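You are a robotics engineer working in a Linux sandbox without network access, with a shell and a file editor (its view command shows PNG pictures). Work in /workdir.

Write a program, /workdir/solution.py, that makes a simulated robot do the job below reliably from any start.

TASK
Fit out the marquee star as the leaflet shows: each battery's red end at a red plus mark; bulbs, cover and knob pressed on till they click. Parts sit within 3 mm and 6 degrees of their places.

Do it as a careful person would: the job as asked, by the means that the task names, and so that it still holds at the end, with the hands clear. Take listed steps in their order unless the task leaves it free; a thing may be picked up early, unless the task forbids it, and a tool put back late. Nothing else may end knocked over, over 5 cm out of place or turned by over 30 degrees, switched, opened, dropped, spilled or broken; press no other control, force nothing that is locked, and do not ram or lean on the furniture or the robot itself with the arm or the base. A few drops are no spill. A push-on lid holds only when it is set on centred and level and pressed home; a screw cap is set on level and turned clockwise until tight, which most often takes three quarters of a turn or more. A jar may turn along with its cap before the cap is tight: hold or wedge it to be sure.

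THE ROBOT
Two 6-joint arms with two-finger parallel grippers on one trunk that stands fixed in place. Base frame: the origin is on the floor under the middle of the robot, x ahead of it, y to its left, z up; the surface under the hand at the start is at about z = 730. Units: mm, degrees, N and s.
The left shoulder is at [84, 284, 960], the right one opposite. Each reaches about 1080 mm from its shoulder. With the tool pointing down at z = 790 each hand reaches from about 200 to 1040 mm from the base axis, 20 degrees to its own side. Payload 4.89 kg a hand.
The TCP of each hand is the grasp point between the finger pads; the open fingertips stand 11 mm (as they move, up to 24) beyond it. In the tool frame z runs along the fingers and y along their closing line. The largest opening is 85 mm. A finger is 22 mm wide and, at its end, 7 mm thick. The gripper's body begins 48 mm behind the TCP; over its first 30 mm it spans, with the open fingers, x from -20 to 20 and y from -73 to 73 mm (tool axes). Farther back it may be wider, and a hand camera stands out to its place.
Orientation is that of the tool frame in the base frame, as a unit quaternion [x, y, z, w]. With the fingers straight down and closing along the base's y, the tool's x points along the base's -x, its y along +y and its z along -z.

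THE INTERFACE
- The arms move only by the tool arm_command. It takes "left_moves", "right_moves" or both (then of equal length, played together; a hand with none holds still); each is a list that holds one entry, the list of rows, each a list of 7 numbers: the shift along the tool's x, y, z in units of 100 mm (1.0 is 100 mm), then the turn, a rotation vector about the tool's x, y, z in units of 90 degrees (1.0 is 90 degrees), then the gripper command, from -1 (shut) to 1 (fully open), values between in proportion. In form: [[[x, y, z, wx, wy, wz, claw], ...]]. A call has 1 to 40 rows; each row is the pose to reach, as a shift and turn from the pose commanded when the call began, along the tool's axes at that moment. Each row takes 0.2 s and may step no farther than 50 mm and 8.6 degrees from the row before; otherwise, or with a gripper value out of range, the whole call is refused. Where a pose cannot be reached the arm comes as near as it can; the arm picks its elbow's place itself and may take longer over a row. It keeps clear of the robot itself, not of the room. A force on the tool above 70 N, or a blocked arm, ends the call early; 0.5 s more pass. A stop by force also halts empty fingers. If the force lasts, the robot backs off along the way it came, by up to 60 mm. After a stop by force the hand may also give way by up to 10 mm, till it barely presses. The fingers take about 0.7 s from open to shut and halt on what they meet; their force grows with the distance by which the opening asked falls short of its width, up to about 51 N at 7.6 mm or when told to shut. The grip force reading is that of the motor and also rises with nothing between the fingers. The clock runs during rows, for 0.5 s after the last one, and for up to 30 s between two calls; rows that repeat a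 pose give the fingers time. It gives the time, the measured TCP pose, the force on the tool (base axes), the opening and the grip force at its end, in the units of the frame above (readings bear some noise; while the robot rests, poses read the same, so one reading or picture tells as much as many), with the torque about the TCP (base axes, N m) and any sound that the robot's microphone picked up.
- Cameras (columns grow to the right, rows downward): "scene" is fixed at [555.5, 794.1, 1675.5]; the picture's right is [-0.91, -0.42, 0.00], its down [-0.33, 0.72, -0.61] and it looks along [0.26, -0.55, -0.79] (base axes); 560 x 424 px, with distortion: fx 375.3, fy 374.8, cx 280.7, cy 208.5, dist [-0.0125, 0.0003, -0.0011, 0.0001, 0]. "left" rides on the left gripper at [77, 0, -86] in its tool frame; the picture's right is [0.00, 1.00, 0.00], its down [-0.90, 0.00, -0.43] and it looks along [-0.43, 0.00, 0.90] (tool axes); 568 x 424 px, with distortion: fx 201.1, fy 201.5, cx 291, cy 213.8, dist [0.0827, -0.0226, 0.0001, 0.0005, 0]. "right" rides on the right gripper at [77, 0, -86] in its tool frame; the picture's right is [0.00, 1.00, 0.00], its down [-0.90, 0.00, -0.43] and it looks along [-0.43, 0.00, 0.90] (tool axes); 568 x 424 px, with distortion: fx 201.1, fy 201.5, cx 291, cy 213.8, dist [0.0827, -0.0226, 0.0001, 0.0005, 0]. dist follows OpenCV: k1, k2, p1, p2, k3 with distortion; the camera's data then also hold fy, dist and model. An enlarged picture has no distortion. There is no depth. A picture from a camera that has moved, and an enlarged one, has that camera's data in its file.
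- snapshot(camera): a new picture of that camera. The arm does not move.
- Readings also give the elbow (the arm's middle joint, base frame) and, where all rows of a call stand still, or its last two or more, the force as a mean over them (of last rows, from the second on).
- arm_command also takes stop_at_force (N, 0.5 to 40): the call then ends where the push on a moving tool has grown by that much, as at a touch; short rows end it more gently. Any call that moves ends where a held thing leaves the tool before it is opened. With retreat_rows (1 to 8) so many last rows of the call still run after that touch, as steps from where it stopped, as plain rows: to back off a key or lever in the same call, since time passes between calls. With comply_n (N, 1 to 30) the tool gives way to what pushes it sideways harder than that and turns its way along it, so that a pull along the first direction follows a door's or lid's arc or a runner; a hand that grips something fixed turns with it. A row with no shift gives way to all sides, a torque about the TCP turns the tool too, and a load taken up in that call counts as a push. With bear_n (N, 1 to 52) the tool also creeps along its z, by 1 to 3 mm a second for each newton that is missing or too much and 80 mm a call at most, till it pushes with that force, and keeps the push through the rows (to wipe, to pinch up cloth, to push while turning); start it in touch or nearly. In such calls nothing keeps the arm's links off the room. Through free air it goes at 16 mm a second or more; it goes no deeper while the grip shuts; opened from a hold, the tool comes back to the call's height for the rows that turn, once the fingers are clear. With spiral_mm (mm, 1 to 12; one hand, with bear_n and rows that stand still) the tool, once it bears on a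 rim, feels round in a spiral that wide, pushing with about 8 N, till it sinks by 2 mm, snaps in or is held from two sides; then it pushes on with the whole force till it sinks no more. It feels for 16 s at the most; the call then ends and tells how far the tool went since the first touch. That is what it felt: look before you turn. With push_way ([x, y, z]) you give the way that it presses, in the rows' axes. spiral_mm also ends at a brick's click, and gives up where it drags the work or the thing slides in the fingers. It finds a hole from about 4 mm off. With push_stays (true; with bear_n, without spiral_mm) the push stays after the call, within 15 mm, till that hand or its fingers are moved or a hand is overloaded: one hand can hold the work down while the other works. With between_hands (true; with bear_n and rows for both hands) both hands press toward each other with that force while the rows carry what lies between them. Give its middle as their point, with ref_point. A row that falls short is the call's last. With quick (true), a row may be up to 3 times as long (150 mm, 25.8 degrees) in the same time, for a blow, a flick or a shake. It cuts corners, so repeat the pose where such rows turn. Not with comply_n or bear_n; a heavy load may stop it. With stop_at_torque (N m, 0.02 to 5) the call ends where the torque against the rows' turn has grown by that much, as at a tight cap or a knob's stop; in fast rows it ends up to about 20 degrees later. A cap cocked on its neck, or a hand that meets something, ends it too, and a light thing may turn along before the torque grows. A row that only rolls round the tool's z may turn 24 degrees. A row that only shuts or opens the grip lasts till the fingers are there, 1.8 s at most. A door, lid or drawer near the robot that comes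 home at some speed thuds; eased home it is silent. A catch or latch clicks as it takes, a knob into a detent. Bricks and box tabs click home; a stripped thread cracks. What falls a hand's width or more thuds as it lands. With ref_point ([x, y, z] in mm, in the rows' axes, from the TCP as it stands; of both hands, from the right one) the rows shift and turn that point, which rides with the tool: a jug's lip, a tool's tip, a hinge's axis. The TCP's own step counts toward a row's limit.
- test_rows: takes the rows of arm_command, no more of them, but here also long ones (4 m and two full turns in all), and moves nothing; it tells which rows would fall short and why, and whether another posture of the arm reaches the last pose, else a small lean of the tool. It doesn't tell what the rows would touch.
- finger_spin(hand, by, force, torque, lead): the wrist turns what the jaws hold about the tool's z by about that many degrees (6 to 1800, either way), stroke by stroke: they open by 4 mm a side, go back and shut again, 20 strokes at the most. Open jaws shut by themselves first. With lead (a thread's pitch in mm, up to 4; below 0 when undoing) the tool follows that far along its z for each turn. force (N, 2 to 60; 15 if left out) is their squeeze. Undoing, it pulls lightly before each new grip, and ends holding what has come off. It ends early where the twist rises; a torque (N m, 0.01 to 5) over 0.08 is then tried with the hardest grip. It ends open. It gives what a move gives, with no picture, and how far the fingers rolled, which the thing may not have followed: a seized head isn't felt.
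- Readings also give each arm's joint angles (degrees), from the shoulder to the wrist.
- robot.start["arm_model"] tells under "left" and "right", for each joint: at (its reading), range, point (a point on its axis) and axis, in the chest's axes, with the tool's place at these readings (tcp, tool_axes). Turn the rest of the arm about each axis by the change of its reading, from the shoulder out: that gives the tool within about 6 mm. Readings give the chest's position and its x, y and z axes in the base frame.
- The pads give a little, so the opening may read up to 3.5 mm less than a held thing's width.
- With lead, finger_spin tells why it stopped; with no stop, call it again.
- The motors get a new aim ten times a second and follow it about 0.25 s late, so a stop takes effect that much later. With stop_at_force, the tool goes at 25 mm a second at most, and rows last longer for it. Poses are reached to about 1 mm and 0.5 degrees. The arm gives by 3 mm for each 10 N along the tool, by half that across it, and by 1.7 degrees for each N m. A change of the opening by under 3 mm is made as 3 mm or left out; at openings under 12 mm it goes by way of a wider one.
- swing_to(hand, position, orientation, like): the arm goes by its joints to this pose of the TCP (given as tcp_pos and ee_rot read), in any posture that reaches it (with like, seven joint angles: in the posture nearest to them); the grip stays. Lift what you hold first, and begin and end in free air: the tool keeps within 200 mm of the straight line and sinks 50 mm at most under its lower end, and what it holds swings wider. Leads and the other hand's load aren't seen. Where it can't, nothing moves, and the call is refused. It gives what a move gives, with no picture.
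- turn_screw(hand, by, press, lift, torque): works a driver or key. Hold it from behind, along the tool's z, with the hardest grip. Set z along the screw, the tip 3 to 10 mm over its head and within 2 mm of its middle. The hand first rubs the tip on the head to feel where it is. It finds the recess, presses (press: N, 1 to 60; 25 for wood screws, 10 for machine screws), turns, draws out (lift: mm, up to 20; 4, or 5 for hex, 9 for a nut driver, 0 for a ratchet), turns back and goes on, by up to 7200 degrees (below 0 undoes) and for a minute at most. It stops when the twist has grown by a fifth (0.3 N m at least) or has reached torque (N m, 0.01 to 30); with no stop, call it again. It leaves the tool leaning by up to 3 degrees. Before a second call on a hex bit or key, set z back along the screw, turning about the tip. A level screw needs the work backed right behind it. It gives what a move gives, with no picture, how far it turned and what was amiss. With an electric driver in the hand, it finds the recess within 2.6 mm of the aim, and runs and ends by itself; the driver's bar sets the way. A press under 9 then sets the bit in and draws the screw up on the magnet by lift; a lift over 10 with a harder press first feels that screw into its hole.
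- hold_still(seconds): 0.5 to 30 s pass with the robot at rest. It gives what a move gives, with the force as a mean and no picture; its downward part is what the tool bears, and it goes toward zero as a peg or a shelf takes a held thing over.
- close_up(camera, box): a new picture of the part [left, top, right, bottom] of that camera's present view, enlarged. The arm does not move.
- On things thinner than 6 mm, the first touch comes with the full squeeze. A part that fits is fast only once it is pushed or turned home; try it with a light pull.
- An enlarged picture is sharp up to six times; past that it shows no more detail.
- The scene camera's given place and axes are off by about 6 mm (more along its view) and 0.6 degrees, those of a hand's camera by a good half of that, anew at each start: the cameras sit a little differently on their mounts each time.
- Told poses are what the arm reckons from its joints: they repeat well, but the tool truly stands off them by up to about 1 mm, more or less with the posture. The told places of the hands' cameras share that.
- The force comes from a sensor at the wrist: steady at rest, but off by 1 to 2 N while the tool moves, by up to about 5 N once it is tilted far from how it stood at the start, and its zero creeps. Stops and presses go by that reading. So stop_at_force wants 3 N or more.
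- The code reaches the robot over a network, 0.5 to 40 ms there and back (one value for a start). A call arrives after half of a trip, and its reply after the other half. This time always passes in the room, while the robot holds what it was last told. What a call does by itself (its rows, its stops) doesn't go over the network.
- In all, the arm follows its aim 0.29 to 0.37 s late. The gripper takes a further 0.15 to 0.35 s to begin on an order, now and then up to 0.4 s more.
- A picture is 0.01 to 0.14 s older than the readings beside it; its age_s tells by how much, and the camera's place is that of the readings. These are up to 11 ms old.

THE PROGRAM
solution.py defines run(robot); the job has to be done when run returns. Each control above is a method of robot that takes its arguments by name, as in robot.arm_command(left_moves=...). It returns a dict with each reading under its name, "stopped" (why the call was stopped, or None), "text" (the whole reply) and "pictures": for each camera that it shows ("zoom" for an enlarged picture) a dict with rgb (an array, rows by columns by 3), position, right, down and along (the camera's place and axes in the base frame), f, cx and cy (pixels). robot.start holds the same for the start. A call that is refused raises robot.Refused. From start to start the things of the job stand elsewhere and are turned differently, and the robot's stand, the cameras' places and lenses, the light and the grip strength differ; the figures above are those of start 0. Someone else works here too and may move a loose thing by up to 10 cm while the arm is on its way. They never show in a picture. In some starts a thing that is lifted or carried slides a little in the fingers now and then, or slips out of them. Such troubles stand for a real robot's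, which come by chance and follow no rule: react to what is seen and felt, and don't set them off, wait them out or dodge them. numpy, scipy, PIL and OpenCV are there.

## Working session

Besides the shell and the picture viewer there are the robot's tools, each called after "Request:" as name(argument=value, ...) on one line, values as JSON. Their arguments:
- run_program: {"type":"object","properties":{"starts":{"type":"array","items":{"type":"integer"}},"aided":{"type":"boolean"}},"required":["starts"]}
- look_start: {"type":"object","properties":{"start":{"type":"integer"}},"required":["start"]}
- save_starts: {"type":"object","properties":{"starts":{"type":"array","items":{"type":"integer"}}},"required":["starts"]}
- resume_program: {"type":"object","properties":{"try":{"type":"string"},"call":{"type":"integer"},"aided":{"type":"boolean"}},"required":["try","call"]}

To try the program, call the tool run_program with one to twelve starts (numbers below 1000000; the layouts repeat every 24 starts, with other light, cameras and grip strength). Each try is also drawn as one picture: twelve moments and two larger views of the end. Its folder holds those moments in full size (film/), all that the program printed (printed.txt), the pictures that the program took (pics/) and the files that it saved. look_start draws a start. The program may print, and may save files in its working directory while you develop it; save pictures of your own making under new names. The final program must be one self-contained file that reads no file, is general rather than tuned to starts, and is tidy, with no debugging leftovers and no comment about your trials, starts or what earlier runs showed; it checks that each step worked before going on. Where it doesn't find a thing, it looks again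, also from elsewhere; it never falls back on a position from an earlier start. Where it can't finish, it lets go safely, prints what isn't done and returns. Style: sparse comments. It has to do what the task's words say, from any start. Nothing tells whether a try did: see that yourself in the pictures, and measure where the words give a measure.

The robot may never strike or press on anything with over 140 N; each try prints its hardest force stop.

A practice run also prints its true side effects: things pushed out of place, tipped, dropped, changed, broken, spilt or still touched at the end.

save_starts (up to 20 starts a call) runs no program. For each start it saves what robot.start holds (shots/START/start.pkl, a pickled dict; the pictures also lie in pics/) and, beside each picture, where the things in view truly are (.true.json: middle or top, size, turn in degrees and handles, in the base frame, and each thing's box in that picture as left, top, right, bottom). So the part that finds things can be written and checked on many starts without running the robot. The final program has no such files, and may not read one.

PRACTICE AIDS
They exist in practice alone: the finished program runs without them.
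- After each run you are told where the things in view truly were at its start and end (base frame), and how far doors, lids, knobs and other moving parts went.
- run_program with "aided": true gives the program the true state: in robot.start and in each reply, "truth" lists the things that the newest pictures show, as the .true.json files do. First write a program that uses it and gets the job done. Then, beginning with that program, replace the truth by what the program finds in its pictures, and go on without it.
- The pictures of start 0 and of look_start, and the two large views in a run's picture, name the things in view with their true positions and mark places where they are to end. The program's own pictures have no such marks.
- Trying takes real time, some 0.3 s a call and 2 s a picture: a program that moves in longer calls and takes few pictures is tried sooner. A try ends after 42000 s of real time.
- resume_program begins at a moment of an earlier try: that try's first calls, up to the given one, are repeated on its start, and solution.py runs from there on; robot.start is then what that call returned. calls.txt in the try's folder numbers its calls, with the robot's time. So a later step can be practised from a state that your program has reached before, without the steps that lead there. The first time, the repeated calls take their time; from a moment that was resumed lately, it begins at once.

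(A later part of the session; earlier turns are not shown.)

```bash
cd /workdir && sed -n 1080,1480p solution.py
```

```text
    """The best tool pose for setting in a part that is held with the tool so placed in its frame."""
    poses = [(pose @ tool).shifted(STANDOFF[seat.kind] * Z) for pose in seat_poses(seat, star)]
    best = best_pose(arm, poses, width + 4, relief)
    return best if best and best[1] > -6 else None


def picking(arm, part, grip, relief, places=None):
    """The best tool pose for taking a part, other than those that have failed."""
    poses = [pose @ grip.tool for pose in places or alike(part.kind, part.pose)]
    poses = [pose for pose in poses if all(angle(pose.z, old.z) > 8 or 8 < angle(pose.y, old.y) < 172 for old in part.blocked)]
    return best_pose(arm, poses, min(85, grip.span + 2 * GAP), relief)


def askew_grips(part):
    """Level grips of a bulb from every side, each with the place that it counts from; the pads may turn the bulb."""
    for way in range(0, 360, 10):
        sideways = heading(way + 90)
        across = (part.pose(BULB.solid) - part.at) @ sideways
        place = Pose(part.at + (across.min() + across.max()) / 2 * sideways - 3 * part.pose.z, turn(Z, way))
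        for tilt, depth, roll in itertools.product((0, 20, 32, 42, 50), (6, 3.5), (0, 180)):
            grip = Grip(27.5, 0, tilt, depth, roll, (6 - depth) / 2 + 2 * abs(np.sin(2 * np.radians(angle(part.pose.z, sideways)))))
            grip.span = np.ptp(across)
            yield grip, place


def fingering(arm, point, relief):
    """A tool pose in which the shut fingertips rest on the point, or None."""
    least, best = np.inf, None
    for tilt, way in itertools.product((0, 15, 25, 35, 45), range(0, 360, 15)):
        R = leaning(way, tilt)
        pose = Pose(point - R @ (10 * (tilt > 0), 0, fingertip(0) - 0.4 * (tilt > 0)), R)
        option = best_pose(arm, [pose], 0, relief, enough=4)
        if option and option[1] > 2:
            cost = option[0] + tilt / 30 + angle(pose.y, arm.pose.y) / 100
            if cost < least:
                least, best = cost, pose
    return best


def squared(kind, held, opening):
    """A part's pose in the tool's frame once the pads have closed on it to this opening."""
    R = held.R
    if abs(held.z[1]) < 0.95 and opening < np.ptp(kind.solid[:, 0]) + 2.5:
        R = axes_from(held.z * (1, 0, 1), Z if kind is BATTERY else np.cross(Y, held.z))
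    if kind is COVER:
        R = min((R @ turn(Z, spin) for spin in (0, 90, 180, 270)), key=lambda R: angle(R[:, 0], held.x))
    across = (kind.solid - kind.middle) @ R[1]
    return Pose(held(kind.middle) * (1, 0, 1) - R @ kind.middle - (across.min() + across.max()) / 2 * Y, R)


def resting(kind, spot, yaw, tilt):
    """The pose of a part that touches the ground at this spot, with its axis that far from upright."""
    R = turn(Z, yaw) @ turn(Y, tilt)
    return Pose(spot - R @ kind.middle - ((kind.solid - kind.middle) @ R[2]).min() * Z, R)


# ---------------------------------------------------------------- looking and moving about

class Bench:
    """What is known of the table, and the ways to learn more."""

    def __init__(self, robot):
        self.robot = robot
        self.arms = [Arm(robot, "left"), Arm(robot, "right")]
        self.desk = Desk()
        self.star, self.steps, self.parts, self.decoys = None, [], [], []
        self.busy = self.sought = None

    @property
    def seats(self):
        return [seat for step in self.steps for seat in step]

    def seated(self):
        return [seat for seat in self.seats if seat.done]

    def relief(self, without=None):
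        bodies = [(self.star @ seat.pose)(seat.kind.body) for seat in self.seated() if seat.kind is not BATTERY]
        for part in self.parts + self.decoys:
            if part is not without and part.pose:
                bodies += [part.pose(piece) for piece in part.kind.pieces]
            elif part is not without:
                radius = {COVER: 46, BATTERY: 20}.get(part.kind, 16)
                bodies.append(lathe([(radius, -14), (radius, 8), (radius - 6, 18)], 12) + part.at)
        return self.desk.relief(self.star, bodies)

    def parking(self, arm):
        return Pose([460, 1.2 * arm.shoulder[1], 1040], leaning(0, 0))

    def use(self, arm):
        """Sends the other arm out of the way."""
        if self.busy not in (None, arm):
            self.travel(self.busy, self.parking(self.busy))
        self.busy = arm

    def route(self, arm, goals):
        """Poses through the goals, raised so that hand and load pass over everything, or None."""
        relief = self.relief()
        load = arm.held(arm.part.kind.solid) if arm.part else np.zeros((0, 3))
        way = [arm.pose]
        for goal in goals:
            way += arm.between(way[-1], goal, 25)
        for k, pose in enumerate(way[1:-1], 1):
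            inward = unit((arm.shoulder - pose.p) * (1, 1, 0))
            way[k] = arm.rolled(pose.p + 1.2 * max(0, 12 - arm.slack(pose)) * inward, pose.z, arm.roll(pose))
        points = [np.vstack([arm_points(arm, pose, arm.opening), pose(load)]) for pose in way]
        lifts = np.array([relief.lift(p) for p in points])
        lifts[[0, -1]] = np.where(lifts[[0, -1]] > 200, 0, lifts[[0, -1]])
        if lifts.max() > 200:
            return None
        lifts = ndimage.maximum_filter1d(lifts, 3, mode="nearest")
        lifts = np.minimum(np.maximum.accumulate(lifts), np.maximum.accumulate(lifts[::-1])[::-1])
        way = [pose.shifted(lift * Z) for pose, lift in zip(way, lifts)]
        return way[int(lifts[0] < 1):] + (goals[-1:] if lifts[-1] else [])

    def travel(self, arm, goal):
        if self.star is None:
            way = [goal]
        else:
            clear = Pose([self.star.p[0] - 130, self.star.p[1] + arm.shoulder[1] / 2, TABLE + 110], leaning(0, 0))
            clear = arm.rolled(clear.p, clear.z, (arm.roll(arm.pose) + arm.roll(goal)) / 2)
            way = self.route(arm, [goal]) or self.route(arm, [clear, goal])
            if way is None:
                raise Trouble("no free way")
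        if len(way) > 1 and goal.p[2] < TABLE + 90 and way[-2].p[2] > goal.p[2] + 6:
            arm.move(*way[:-1], rest=0)
            arm.move(goal, step=5, stop_at_force=12)
        else:
            arm.move(*way, rest=2)
        if np.linalg.norm(arm.pose.p - goal.p) > 8:
            raise Trouble("the arm fell short")

    def vantage(self, arm, point, sight, distance, offs=(-6, 8, 24), like=None, unlike=()):
        """A free tool pose from which the camera sees the point about along the line of sight."""
        relief, like = self.relief(), like or arm.pose
        options = []
        for way, tilt, off in itertools.product(range(-180, 180, 30), range(-30, 51, 10), offs):
            pose = arm.aimed(point, distance, leaning(way, tilt), off)
            ray = point - pose(arm.mount.p)
            miss = angle(ray, sight)
            if miss < 70 and all(angle(ray, other) > 16 for other in unlike):
                options.append((miss + angle(pose.x, like.x) / 12 + abs(tilt) / 10, len(options), pose))
        for _, _, pose in sorted(options):
            if arm.reaches(pose) and relief.lift(arm_points(arm, pose, 85)) == 0:
                return pose
        raise OutOfSight("no place to look from")

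    def sight_star(self, view):
        """Looks for the star anywhere in a wide picture; tells whether it was found."""
        yaws = bearing(self.star.x) + np.arange(-32, 33, 4) if self.star else range(-180, 180, 4)
        for star in filter(None, (spot_star(view, yaws), self.star)):
            outlines = self.landmarks(view, star)
            x = fit_outlines(outlines, lambda x: self.landmark_bodies(slid(star, x)), [20, 20, 1, 8], (9, 6, 3, 2))
            if is_certain(outlines) and (self.star or agreement(outlines[-1:]) > 0.4):
                self.star = slid(star, x)
                return True
        return False

    def find_star(self):
        for ahead in (-50, 50) if self.star else ():
            self.travel(self.busy, self.vantage(self.busy, self.star([ahead, 0, 20]), -Z, 250, offs=(10,)))
            if self.sight_star(self.busy.snapshot()):
                return
        for (x, y), arm in itertools.product(((700, 100), (780, -80), (780, 280), (620, 0)), self.arms):
            self.use(arm)
            self.travel(arm, Pose([x, y + arm.shoulder[1] / 6, 990], leaning(0, 10)))
            if self.sight_star(arm.snapshot()):
                return
        raise Trouble("the star was not found")

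    def landmark_bodies(self, star):
        return star_bodies(star) + [(star @ seat.pose)(seat.kind.body) for seat in self.seated()]

    def landmarks(self, view, star, held=()):
        """Outlines of the empty sockets, the bay and the parts that are in place."""
        seated, first = self.seated(), len(SOCKETS) + 1
        bodies = self.landmark_bodies(star)
        outlines = star_outlines(view, star, [seat.socket for seat in seated], any(seat.kind is COVER for seat in seated))
        for k, seat in enumerate(seated):
            if seat.kind is not BATTERY and view.shows(view.project(bodies[first + k].mean(0))):
                seen = (lambda spots, eye: over_rim(spots, eye, star)) if seat.kind is BULB else None
                outlines.append(part_outline(view, seat.sort, first + k, seen=seen))
        hidden = silhouette(view, held, 8)
        distance = [np.linalg.norm(body.mean(0) - view.pose.p) for body in bodies]
        for outline in outlines:
            nearer = [bodies[k] for k in range(first, len(bodies)) if distance[k] < distance[outline.body]]
            outline.hidden = outline.hidden | hidden | silhouette(view, nearer, 3)
        return outlines

    def track_star(self, view, held=()):
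        """Fits the star's pose to a close view; tells whether it was found there."""
        star = Pose([*self.star.p[:2], TABLE], self.star.R)
        for reaches in ((4, 2, 1), (9, 6, 3, 1.5, 1)):
            outlines = self.landmarks(view, star, held)
            x = fit_outlines(outlines, lambda x: self.landmark_bodies(slid(star, x)), [10, 10, 0.5, 4], reaches)
            if is_certain(outlines):
                self.star = slid(star, x)
                return True
        return False

    def circle_star(self, arm):
        """Close views of the star from several sides."""
        self.use(arm)
        middle, views = self.star([-45, 0, 20]), []
        ahead = bearing(middle - arm.shoulder)
        for way, tilt, off in ((0, 15, 22), (90, 10, 20), (0, 35, -3), (-90, 10, 20), (-150, -25, 5)):
            poses = (arm.aimed(middle, 240, turn(heading(ahead + 90), -more) @ leaning(ahead + way, tilt), off)
                     for more in (0, 10, 20, 30))
            pose = next((pose for pose in poses if arm.reaches(pose)), None)
            if pose:
                self.travel(arm, pose)
                views.append(arm.close_up(middle, 115))
        return views

    def calibrate(self, arm, first):
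        """Learns how the hand's camera sits, and how the arm's readings differ from those of the first one."""
        for _ in range(4):
            views = self.circle_star(arm)
            star = calibrate(arm, views, self.star)
            if star:
                break
            self.find_star()
        else:
            raise Trouble(f"the {arm.side} camera could not be calibrated")
        arm.fit_mount(views)
        arm.white = white_of(views, star)
        self.steps = leaflet_steps(plus_sides(views, star))
        if first or np.linalg.norm(self.star.p - star.p) > 5:
            self.star = Pose([*star.p[:2], TABLE], star.R)
        arm.bias = self.star.p - star.p
        arm.read(arm.reply)

    def overview(self, arm, nudge=0):
        """Wide pictures of the arm's side of the table."""
        self.use(arm)
        arm.set_opening(85)
        side, views = np.sign(arm.shoulder[1]), []
        for ahead, out, tilt in ((-20, 70, 12), (0, 330, 18), (-130, 330 + 70 * (side > 0), 0)):
            pose = Pose([self.star.p[0] + ahead - 40 + nudge, self.star.p[1] + side * (out - nudge), TABLE + 250], leaning(0, tilt))
            while not arm.reaches(pose):
                pose = pose.shifted(-20 * X)
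            self.travel(arm, pose)
            views.append(arm.snapshot())
        return views

    def is_seated(self, view, pixel, sort):
        """Whether this spot of paint belongs to a part that is in its place."""
        middles = [(self.star @ seat.pose)(seat.kind.middle) for seat in self.seated() if sort[1][0] in seat.sort[1]]
        return any(np.linalg.norm(np.cross(view.rays(pixel)[0], middle - view.pose.p)) < 17 for middle in middles)

    def note(self, views, afresh=False):
        """Adds the parts that the views show to those that are known."""
        if afresh:
            self.parts = []
        for sort in SORTS:
            spots = [(view.on_level(uv, TABLE + 21)[0], view.rays(uv)[0], thickness)
                     for view in views for uv, thickness in spots_of(view, sort) if not self.is_seated(view, uv, sort)]
            for at, ray, thickness in sorted(spots, key=lambda spot: spot[1][2]):
                steep = -ray[2]
                on_top, before_top = (self.desk.top[self.desk.index(at + lower / steep * ray)] for lower in (4, 19))
                known = [(p.at, 30 / steep) for p in self.parts if p.sort == sort]
                known += [(p.at, 25) for p in self.decoys if p.sort == sort]
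                if not on_top or any(np.hypot(*(at - p)[:2]) < r for p, r in known):
                    continue
                votes = [painted_at(view, sort, at) for view in views]
                if votes.count(True) >= votes.count(False):
                    doubt = 3 * self.desk.clutter[self.desk.index(at)] + 4 * (steep < 0.65) + 2 * (not before_top)
                    self.parts.append(Part(sort, at, -doubt - (sort[0] is BULB) * max(0, 13 - thickness)))

    def survey(self, nudge=0):
        arms = sorted(self.arms, key=lambda arm: arm is not self.busy)
        self.note([view for arm in arms for view in self.overview(arm, nudge)], afresh=True)

    def prepare(self):
        self.find_star()
        wide = []
        for arm in sorted(self.arms, key=lambda arm: arm is not self.busy):
            self.calibrate(arm, first=not wide)
            wide += self.overview(arm)
        self.desk.learn(wide, self.star)
        self.note(wide)

    def nearest_arm(self, point):
        return min(self.arms, key=lambda arm: np.linalg.norm(point - arm.shoulder) - 60 * (arm is self.busy))

    def set_aside(self, part):
        self.parts.remove(part)
        self.decoys.append(part)

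    def inspect(self, part):
        """Measures a part, and its neighbours, from two sides; tells whether it was there."""
        arm = self.nearest_arm(part.at)
        self.use(arm)
        arm.set_opening(85)
        radius = 85 if part.kind is COVER else 65
        ahead = unit((part.at - arm.shoulder) * (1, 1, 0))
        side = turn(Z, (0, 70, -70, 140)[part.failures % 4]) @ np.cross(ahead, Z)
        sight = turn(side, -15 * (part.failures > 0)) @ -Z

        def look():
            self.travel(arm, self.vantage(arm, part.at, sight, 185, like=Pose(R=leaning(bearing(ahead), 0))))
            return [arm.close_up(part.at, radius)]

        views = look()
        spots = [views[0].on_level(uv, part.at[2])[0] for uv, _ in spots_of(views[0], part.sort)
                 if not self.is_seated(views[0], uv, part.sort)]
        if not spots:
            part.failures += 1
            if not painted_at(views[0], part.sort, part.at):
                self.parts.remove(part)
                self.note([arm.snapshot()])
            elif part.failures > 3:
                self.set_aside(part)
            return False
        spot = min(spots, key=lambda spot: np.linalg.norm(spot - part.at))
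        if np.linalg.norm(spot - part.at) > 22:
            part.at, part.pose = spot, None
            views = look()
        rays = []
        for axis in (side, np.cross(side, Z)):
            rays.append(unit(part.at - views[-1].pose.p))
            self.travel(arm, self.vantage(arm, part.at, turn(axis, 32) @ rays[0], 185, unlike=rays))
            views = [views[0], arm.close_up(part.at, radius)]
            self.desk.revise(views)
            found = self.measured(views)
            same = min((p for p in found if p.sort == part.sort), key=lambda p: np.linalg.norm(p.at - part.at), default=None)
            if same:
                break

        def stays(p):
            return (any(painted_at(view, p.sort, p.at) is not False for view in views)
                    and all(np.hypot(*(p.at - q.at)[:2]) > (30 if p.sort == q.sort else 18) for q in found))

        self.decoys = list(filter(stays, self.decoys + ([] if same else [part])))
        self.parts = [p for p in self.parts if p is not part and stays(p)] + [part if p is same else p for p in found]
        if same is None:
            part.failures += 1
            return False
        part.put(same.pose)
        if part.kind is KNOB:
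            self.orient_knob(arm, part, views)
        if part.kind is COVER and part.pose.z[2] < 0:
            part.put(part.pose @ Pose(2 * COVER.middle, turn(X, 180)))
        return True

    def inspect_vague(self, parts):
        """Measures one of these parts whose pose is not known yet; tells whether there was one."""
        vague = [part for part in parts if not (part.pose or part.failures)]
        if vague:
            self.sought = vague[0]
            self.inspect(self.sought)
        return bool(vague)

    def measured(self, views):
        """The loose parts that both views show whole, with their poses."""
        taken, found = [(self.star @ seat.pose)(seat.kind.middle) for seat in self.seated()], []
        for part in parts_in(views):
            whole = all(view.shows(view.project(part.at + (40 if part.kind is COVER else 17) * BALL)).all() for view in views)
            if whole and all(np.linalg.norm(part.at - at) > 12 for at in taken):
                pose = measure(views, part.sort, part.at)
                if pose and all(np.linalg.norm(pose(part.kind.middle) - at) > 11 for at in taken):
                    part.put(pose)
                    self.desk.explain(part.at)
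                    found.append(part)
                    taken.append(part.at)
        return found

    def orient_knob(self, arm, part, views):
        """Finds out at which end the knob's hole is."""
        seen = [hole_shown(view, part.pose) for view in views]
        for axis in sorted((part.pose.z, -part.pose.z), key=lambda axis: -axis @ (part.at - arm.shoulder)):
            if not any(end for _, end in seen):
                self.travel(arm, self.vantage(arm, part.at, unit(axis - 0.9 * Z), 170))
                seen = [hole_shown(arm.close_up(part.at, 30), part.pose)]
        hole, end = next(((hole, end) for hole, end in seen[::-1] if end), (None, 0))
        if not end:
            raise Trouble("the knob's ends were not seen")
        if hole == (end > 0):
            part.put(part.pose @ Pose(2 * KNOB.middle, turn(X, 180)))

    def may_roll_off(self, part):
        return part.kind is BULB and part.rating > -2 and self.desk.on_brink(part.at)

    def promise(self, part):
        return part.rating - part.failures + 1.5 * self.may_roll_off(part) - np.linalg.norm(part.at - self.star.p) / 200

    def find(self, seat):
        """A freshly measured part for this seat."""
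        sort, nudges = seat.sort, [0, -70, 60]
        for _ in range(16):
            parts = [part for part in self.parts if part.sort == sort]
            if parts:
                self.sought = max(parts, key=self.promise)
                try:
                    if self.inspect(self.sought):
                        return self.sought
                except OutOfSight:
                    self.sought.failures += 1
                    self.set_aside(self.sought)
            elif nudges:
                self.survey(nudges.pop(0))
                self.parts += [p for p in self.decoys if p.sort == sort and p.failures < 4]
```

```bash
cd /workdir && sed -n 1480,1840p solution.py
```

```text
                self.parts += [p for p in self.decoys if p.sort == sort and p.failures < 4]
                self.decoys = [p for p in self.decoys if p not in self.parts]
                if seat.tried and not any(p.sort == sort for p in self.parts):
                    self.parts.append(Part(sort, (self.star @ seat.pose)(seat.kind.middle)))
        raise NotFound("no such part was found")


# ---------------------------------------------------------------- the job

class Job(Bench):
    def useful_grips(self, seat, relief):
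        """The arms and grips that can fill the seat, the cheapest first."""
        options = [(arm, grip, seating(arm, seat, self.star, grip.tool, grip.width, relief))
                   for arm in self.arms for grip in seating_grips(seat.kind)]
        options = sorted(((best[0] + grip.cost, arm, grip) for arm, grip, best in options if best), key=lambda option: option[0])
        if not options:
            raise OutOfReach("its place is out of reach")
        return [(cost - options[0][0], arm, grip) for cost, arm, grip in options]

    def choose_pick(self, part, seat):
        """The arm, grip and tool pose to take a part with, and whether it can go straight to its seat; or None."""
        relief = self.relief(without=part)
        options = [(cost, arm, grip, True) for cost, arm, grip in self.useful_grips(seat, relief)]
        options += [(3.5 + 2 * len(part.rests) + grip.cost, arm, grip, False) for arm in self.arms for grip in moving_grips(part.kind)]
        least, best = np.inf, None
        for cost, arm, grip, direct in options:
            cost += 0.5 * (arm is not self.busy)
            pick = cost - 8 < least and picking(arm, part, grip, relief)
            if pick and pick[1] > -2 and cost + pick[0] < least:
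                least, best = cost + pick[0], (arm, grip, pick[2], direct)
        return best

    def choose_askew(self, part):
        """A pick for a bulb that allows of no square grip, or None."""
        relief = self.relief(without=part)
        picks = [(arm, grip, picking(arm, part, grip, relief, [place])) for grip, place in askew_grips(part) for arm in self.arms]
        picks = [(pick[0] + grip.cost, (arm, grip, pick[2], False)) for arm, grip, pick in picks if pick and pick[1] > -2]
        return min(picks, key=lambda pick: pick[0], default=(0, None))[1]

    def touch(self, arm, part, point):
        """Brings the shut fingertips down on this point of a part; tells how far above it they met something, or None."""
        pose = fingering(arm, point, self.relief(without=part))
        if pose is None:
            raise Trouble("the fingertips cannot get at it")
        arm.set_opening(0)
        self.travel(arm, pose.shifted(22 * Z))
        arm.move(pose.shifted(10 * Z), rest=0)
        if not arm.go(pose.shifted(-6 * Z), step=2, stop_at_force=4):
            return arm.pose.p[2] - pose.p[2]

    def drag(self, part):
        """Draws a hemmed-in part toward free ground under the shut fingertips."""
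        relief, solid = self.relief(without=part), part.pose(part.kind.solid)
        sides = solid[solid[:, 2] > solid[:, 2].min() + 6]
        inland = ndimage.distance_transform_edt(self.desk.top) * self.desk.cell
        arm = self.nearest_arm(part.at)

        def prospect(way):
            room = sum(np.clip(relief.room(sides + s * way), -5, 17) for s in (6, 14, 22, 30))
            in_vain = sum(np.linalg.norm(at - part.at) < 5 and way @ old > 0.8 for at, old in part.drags)
            return room + min(inland[self.desk.index(part.at + 40 * way)], 60) + 5 * way @ unit(arm.shoulder - part.at) - 25 * in_vain

        way = max((heading(degrees) for degrees in range(0, 360, 15)), key=prospect)
        self.use(arm)
        part.drags.append((part.at, way))
        if self.touch(arm, part, np.append(part.at[:2], solid[:, 2].max() - 1) - 5 * way) is not None:
            arm.bear(4, [arm.pose.shifted(s * way) for s in range(0, 21, 2)])
        arm.rise(40)
        part.at, part.pose, part.blocked = part.at + 10 * way, None, []

    def draw_star(self):
        """Hooks the shut fingertips behind the base and draws a star that was pushed back a little nearer."""
        way = -30 * self.star.x
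        if self.desk.top[self.desk.index(self.star(BASE) + 2 * way)].all():
            arm = self.nearest_arm(self.star.p)
            self.use(arm)
            if self.touch(arm, None, self.star([-94, 0, 12])) is None:
                arm.go(arm.pose.shifted(1.15 * way), step=3, stop_at_force=30)
                arm.go(arm.pose.shifted(-0.15 * way), step=3)
            arm.rise(50)
            self.find_star()

    def pick(self, arm, part, grip, tool):
        self.use(arm)
        arm.set_opening(grip.span + 2 * GAP)
        part.blocked.append(tool)
        self.travel(arm, tool.shifted(34 * Z))
        view = arm.close_up(part.at, 55 if part.kind is COVER else 36)
        pose, agreed = refine([view], part.sort, part.pose, [1.5, 1.5, 0.4, 1, 1, 2])
        shift = pose(part.kind.middle) - part.at
        if agreed < 0.5 or np.linalg.norm(shift) > 4:
            raise Trouble("it is not where it was")
        tool = tool.shifted(shift)
        part.put(part.pose.shifted(shift))
        arm.move(tool.shifted(32 * Z))
        if not arm.go(tool, step=5, stop_at_force=6) and np.linalg.norm(arm.pose.p - tool.p) > 1.5:
            raise Trouble("the fingers met something")
        arm.check_free()
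        held = arm.pose.inv() @ part.pose
        arm.grip(0 if grip.width < 20 else grip.width - 9)
        if not grip.width - 5 < arm.opening < grip.span + 3:
            arm.grip(grip.span + 2 * GAP)
            raise Trouble("the grip missed")
        self.parts.remove(part)
        arm.part, arm.held, arm.width = part, squared(part.kind, held, arm.opening), grip.width
        part.presses, part.blocked = 0, []
        arm.move(arm.pose.shifted(25 * Z), step=8)

    def check_hold(self, arm):
        """Measures how the part sits in the fingers; tells whether that worked."""
        if not arm.holds():
            raise Trouble("it slipped out")
        part, kind = arm.part, arm.part.kind
        view = arm.close_up((arm.pose @ arm.held)(kind.middle), 48 if kind is COVER else 32)
        mask, tool = view.colours.mask(part.paints), view.tool
        about, back = arm.held @ Pose(kind.middle), Pose(-kind.middle)

        def body(x):
            return (tool @ nudged(about, x) @ back)(kind.body)

        def fitted(start, spread):
            outline = part_outline(view, part.sort)
            x = fit_outlines([outline], lambda x: [body(x)], spread, (3, 1.5, 1, 0.6), start=start)
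            return x, agreement([outline])

        x, agreed = fitted(None, [1.2, 0.3, 1.2, 0.3, 3, 0.3])
        if agreed < 0.85 or np.linalg.norm(x[:3]) > 1.5 or abs(x[4]) > 3:
            slides = [np.array([dx, 0, dz, 0, pitch, 0.0])
                      for dx in (-8, -4, 0, 4, 8) for dz in (-4, 0, 4, 8) for pitch in range(-30, 31, 10)]
            slides.sort(key=lambda slide: -overlap(view, mask, body(slide)))
            fits = [fitted(start, [8, 0.3, 8, 0.3, 30, 0.3]) for start in [x] + slides[:2]]
            x, agreed = max([(x, agreed + 0.03)] + fits, key=lambda fit: fit[1])
        if agreed > 0.5:
            arm.held = nudged(about, x) @ back
        return agreed > 0.5

    def release(self, arm, gap):
        arm.grip(max(arm.opening, arm.width) + 2 * gap)
        arm.part.put(arm.pose @ arm.held)
        self.parts.append(arm.part)
        arm.part = None
        arm.go(arm.pose.shifted(8 * Z), arm.pose.shifted(33 * Z), step=6, rest=0)

    def free_spots(self, arm, relief):
        """Bare, level spots on the table, each with its cost, the cheapest first."""
        desk = self.desk
        flat = (relief.heights[0] == TABLE + BOARD_TOP * desk.boards) & grown(grown(desk.bare, 1), -1)
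        flat &= grown(desk.boards, -2) | ~grown(desk.boards, 2)
        free = ndimage.distance_transform_edt(flat) * desk.cell - {COVER: 22, BATTERY: 8}.get(arm.part.kind, 0)
        inland = ndimage.distance_transform_edt(desk.top) * desk.cell
        cost = (np.maximum(0, 45 - free) * 8 + np.maximum(0, 110 - inland) * 4 + np.linalg.norm(desk.xy - arm.pose.p[:2], axis=2) / 2
                + np.abs(desk.xy[..., 1] - self.star.p[1]) / 3 + desk.xy[..., 0] / 4) / 100
        cost += sum(4 * (np.linalg.norm(desk.xy - rest, axis=2) < 55) for rest in arm.part.rests)
        cost, spots = np.where((free > 24) & (inland > 45), cost, np.inf)[::8, ::8].ravel(), desk.xy[::8, ::8].reshape(-1, 2)
        return [(cost[k], np.append(spots[k], desk.ground(spots[k]))) for k in np.argsort(cost)[:250] if np.isfinite(cost[k])]

    def choose_rest(self, arm, seat):
        """The tool pose for laying the held part down, if possible so that it can be taken from there to its seat."""
        kind, relief, tool = arm.part.kind, self.relief(), arm.held.inv()
        useful = self.useful_grips(seat, relief) if seat else []
        least, best = np.inf, None
        for base, spot in self.free_spots(arm, relief):
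            if base - 16 > least:
                break
            for yaw, tilts in itertools.product(range(0, 360, 20), STANCES[kind]):
                loose, rest = (resting(kind, spot, yaw, tilt) for tilt in tilts)
                drop = best_pose(arm, [loose @ tool, loose @ Pose(R=turn(Z, 180)) @ tool], arm.opening + 8, relief)
                if drop and drop[1] > 0:
                    takes = [(best_pose(other, [rest @ grip.tool], grip.width + 2 * GAP, relief), extra + 0.5 * (other is not arm))
                             for extra, other, grip in useful]
                    cost = min((take[0] + extra for take, extra in takes if take and take[1] > 2), default=5 if seat else -8)
                    cost += base + drop[0] + abs(tilts[0] - tilts[1]) / 8
                    if cost < least:
                        least, best = cost, drop[2]
        if best is None:
            spots = self.free_spots(arm, relief)
            points = np.vstack([arm.held(kind.solid), hand_points(round(arm.opening))]) @ arm.pose.R.T
            poses = (Pose(spot - points[:, 2].min() * Z, arm.pose.R) for _, spot in spots)
            best = next(filter(arm.reaches, poses), None)
        if best is None:
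            raise Trouble("there is no spot to lay it down")
        return best

    def lay_down(self, arm, seat=None):
        goal = self.choose_rest(arm, seat)
        self.travel(arm, goal.shifted(24 * Z))
        sure = self.check_hold(arm)
        solid = (goal @ arm.held)(arm.part.kind.solid)
        goal = goal.shifted((self.desk.ground(solid.mean(0)) - solid[:, 2].min()) * Z)
        if not sure or arm.go(goal.shifted(6 * Z), step=5, rest=0, stop_at_force=5):
            arm.go(goal.shifted(-5 * Z), step=1.5, stop_at_force=3)
        arm.part.rating = max(arm.part.rating, 0) + 2
        arm.part.rests.append(goal.p[:2])
        self.release(arm, 4)

    def set_in(self, arm, seat):
        """Brings the held part to its seat and lets go of it there; tells whether it went in."""
        kind, seat.tried = seat.kind, True
        for search in [SEARCH[kind][:1]] + 3 * [SEARCH[kind]]:
            best = seating(arm, seat, self.star, arm.held.inv(), arm.width, self.relief())
            if best is None:
                return False
            planned = best[2].shifted(-STANDOFF[kind] * Z)
            place = self.star.inv() @ planned @ arm.held
            lookout = planned.shifted(48 * Z)
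            aside = lookout.shifted(-(35 if kind is COVER else 15) * unit(lookout.x * (1, 1, 0)))
            self.travel(arm, aside if arm.reaches(aside) else lookout)
            if not self.check_hold(arm):
                return False
            if not self.track_star(arm.close_up(self.star(seat.pose.p), 75), [(arm.pose @ arm.held)(p) for p in kind.pieces]):
                self.find_star()
                continue
            home = self.star @ place @ arm.held.inv()
            if angle(home.z, planned.z) > 5 or np.linalg.norm(home.p - planned.p) > 6:
                continue
            arm.move(home.shifted(40 * Z), home.shifted((ENTRY[kind] + 3) * Z), step=10)
            for miss in search:
                aim = home.shifted(axes_from(Z, home.x) @ (*miss, 0))
                arm.move(aim.shifted(ENTRY[kind] * Z), step=3, rest=2)
                for force in (6, 12):
                    arm.go(aim.shifted((STANDOFF[kind] - 0.5) * Z), step=1.5, rest=2, stop_at_force=force)
                    height = arm.pose.p[2] - home.p[2]
                    if not STANDOFF[kind] + 2 < height < ENTRY[kind] - 5.5:
                        break
                if not arm.holds():
                    raise Trouble("it slipped out")
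                if height < STANDOFF[kind] + 2:
                    self.release(arm, 2)
                    return True
                arm.move(arm.pose.shifted(4 * Z), rest=0)
            arm.move(arm.pose.shifted(20 * Z), step=10, rest=0)
        return False

    def press(self, arm, part, seat):
        """Presses a part home with the shut fingertips, and makes sure of its height and of the click."""
        top = self.star(seat.pose.p * (1, 1, 0) + seat.pose(seat.kind.body)[:, 2].max() * Z)
        part.presses += 1
        height = self.touch(arm, part, top)
        if height is None or not -3.5 < height < 4.5:
            raise Trouble("it does not sit on its place")
        for force in (8,) if seat.kind is BATTERY else (24, 36, 50):
            before = arm.pose.p[2]
            arm.bear(force, [arm.pose] * 6)
            height += arm.pose.p[2] - before
            if height < 2.5 if seat.kind is BATTERY else any(hand.clicked for hand in self.arms):
                seat.done = True
                self.parts.remove(part)
                return arm.rise(40)
        raise Trouble("it did not go home")

    def on_seat(self, part, seat):
        place = self.star @ seat.pose
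        square = seat.kind is not COVER or abs(part.pose.x @ place.x) > 0.995
        return np.linalg.norm(part.pose.p - place.p) < 3.5 and angle(part.pose.z, place.z) < 12 and square

    def advance(self, seat):
        """Takes a part one stage nearer to the seat."""
        self.inspect_vague(p for p in self.parts if p.kind is COVER and p.rating > -3 and seat.kind is not COVER)
        part = self.find(seat)
        if self.on_seat(part, seat) and part.presses < 3:
            return self.press(self.busy, part, seat)
        choice = self.choose_pick(part, seat)
        if choice is None or len(part.blocked) > 3:
            if self.inspect_vague(p for p in self.parts if np.linalg.norm(p.at - part.at) < 80):
                return
            choice = self.choose_askew(part) if part.kind is BULB and len(part.blocked) < 6 else None
            if choice is None:
                return self.drag(part)
        arm, grip, tool, direct = choice
        self.pick(arm, part, grip, tool)
        if direct and self.set_in(arm, seat):
            self.press(arm, part, seat)
        else:
            self.lay_down(arm, seat)

    def recover(self):
        """Gets the working hand empty and into free air."""
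        arm = self.busy
        if arm.part:
            arm.command([arm.pose] * 3)
        if arm.part and not arm.holds():
            part, arm.part = arm.part, None
            part.at, part.pose, part.rating = np.append((arm.pose @ arm.held).p[:2], TABLE + 21), None, 2
            self.parts.append(part)
        arm.rise(40)
        if arm.part:
            self.lay_down(arm)

    def fill(self, seat):
        for arm in self.arms:
            arm.clicked = False
        for _ in range(10):
            try:
                if self.busy.part:
                    self.recover()
                self.advance(seat)
            except (Trouble, self.robot.Refused) as trouble:
                print(f"{seat.name}: {trouble}")
                self.mend(trouble)
                if isinstance(trouble, NotFound):
                    return
            if seat.done:
                return

    def mend(self, trouble):
        if self.sought:
            self.sought.failures += 1
        try:
            self.recover()
            self.find_star()
            if isinstance(trouble, OutOfReach):
                self.draw_star()
        except (Trouble, self.robot.Refused) as trouble:
            print(f"while recovering: {trouble}")

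    def review(self):
        """Looks whether every part that can be seen is still in its place."""
        arm = self.busy
        arm.set_opening(85)
        self.find_star()
        middle = self.star([-20, 0, 30])
        self.travel(arm, self.vantage(arm, middle, -Z, 300, offs=(16,)))
        view = arm.close_up(middle, 170)
        for seat in self.seated():
            if seat.kind is not BATTERY:
                patch = silhouette(view, [(self.star @ seat.pose)(lathe([(7, seat.kind.body[:, 2].max() - 3)]))]) & view.colours.free
                seat.done = not patch.any() or view.colours.mask(seat.sort[1])[patch].mean() > 0.3

    def work(self):
        self.prepare()
        for _ in range(2):
            for step in self.steps:
                urgent = [part.sort for part in self.parts if self.may_roll_off(part)]
                for seat in 2 * sorted(step, key=lambda seat: seat.sort not in urgent):
                    if not seat.done:
                        self.fill(seat)
                if not all(seat.done for seat in step):
                    return
            self.review()
            if len(self.seated()) == len(self.seats):
                return

    def withdraw(self):
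        """Puts down what the hand still holds and takes it away from the table."""
        for act in (self.recover, self.recover, lambda: self.travel(self.busy, self.parking(self.busy))):
            try:
                act()
            except (Trouble, self.robot.Refused) as trouble:
                print(f"while withdrawing: {trouble}")


def run(robot):
    job = Job(robot)
    try:
        job.work()
    except (Trouble, robot.Refused) as trouble:
        print(f"stopped: {trouble}")
    finally:
        job.withdraw()
    missing = [seat.name for seat in job.seats if not seat.done] if job.steps else ["everything"]
    print("not done: " + ", ".join(missing) if missing else "The star is fitted out.")
```

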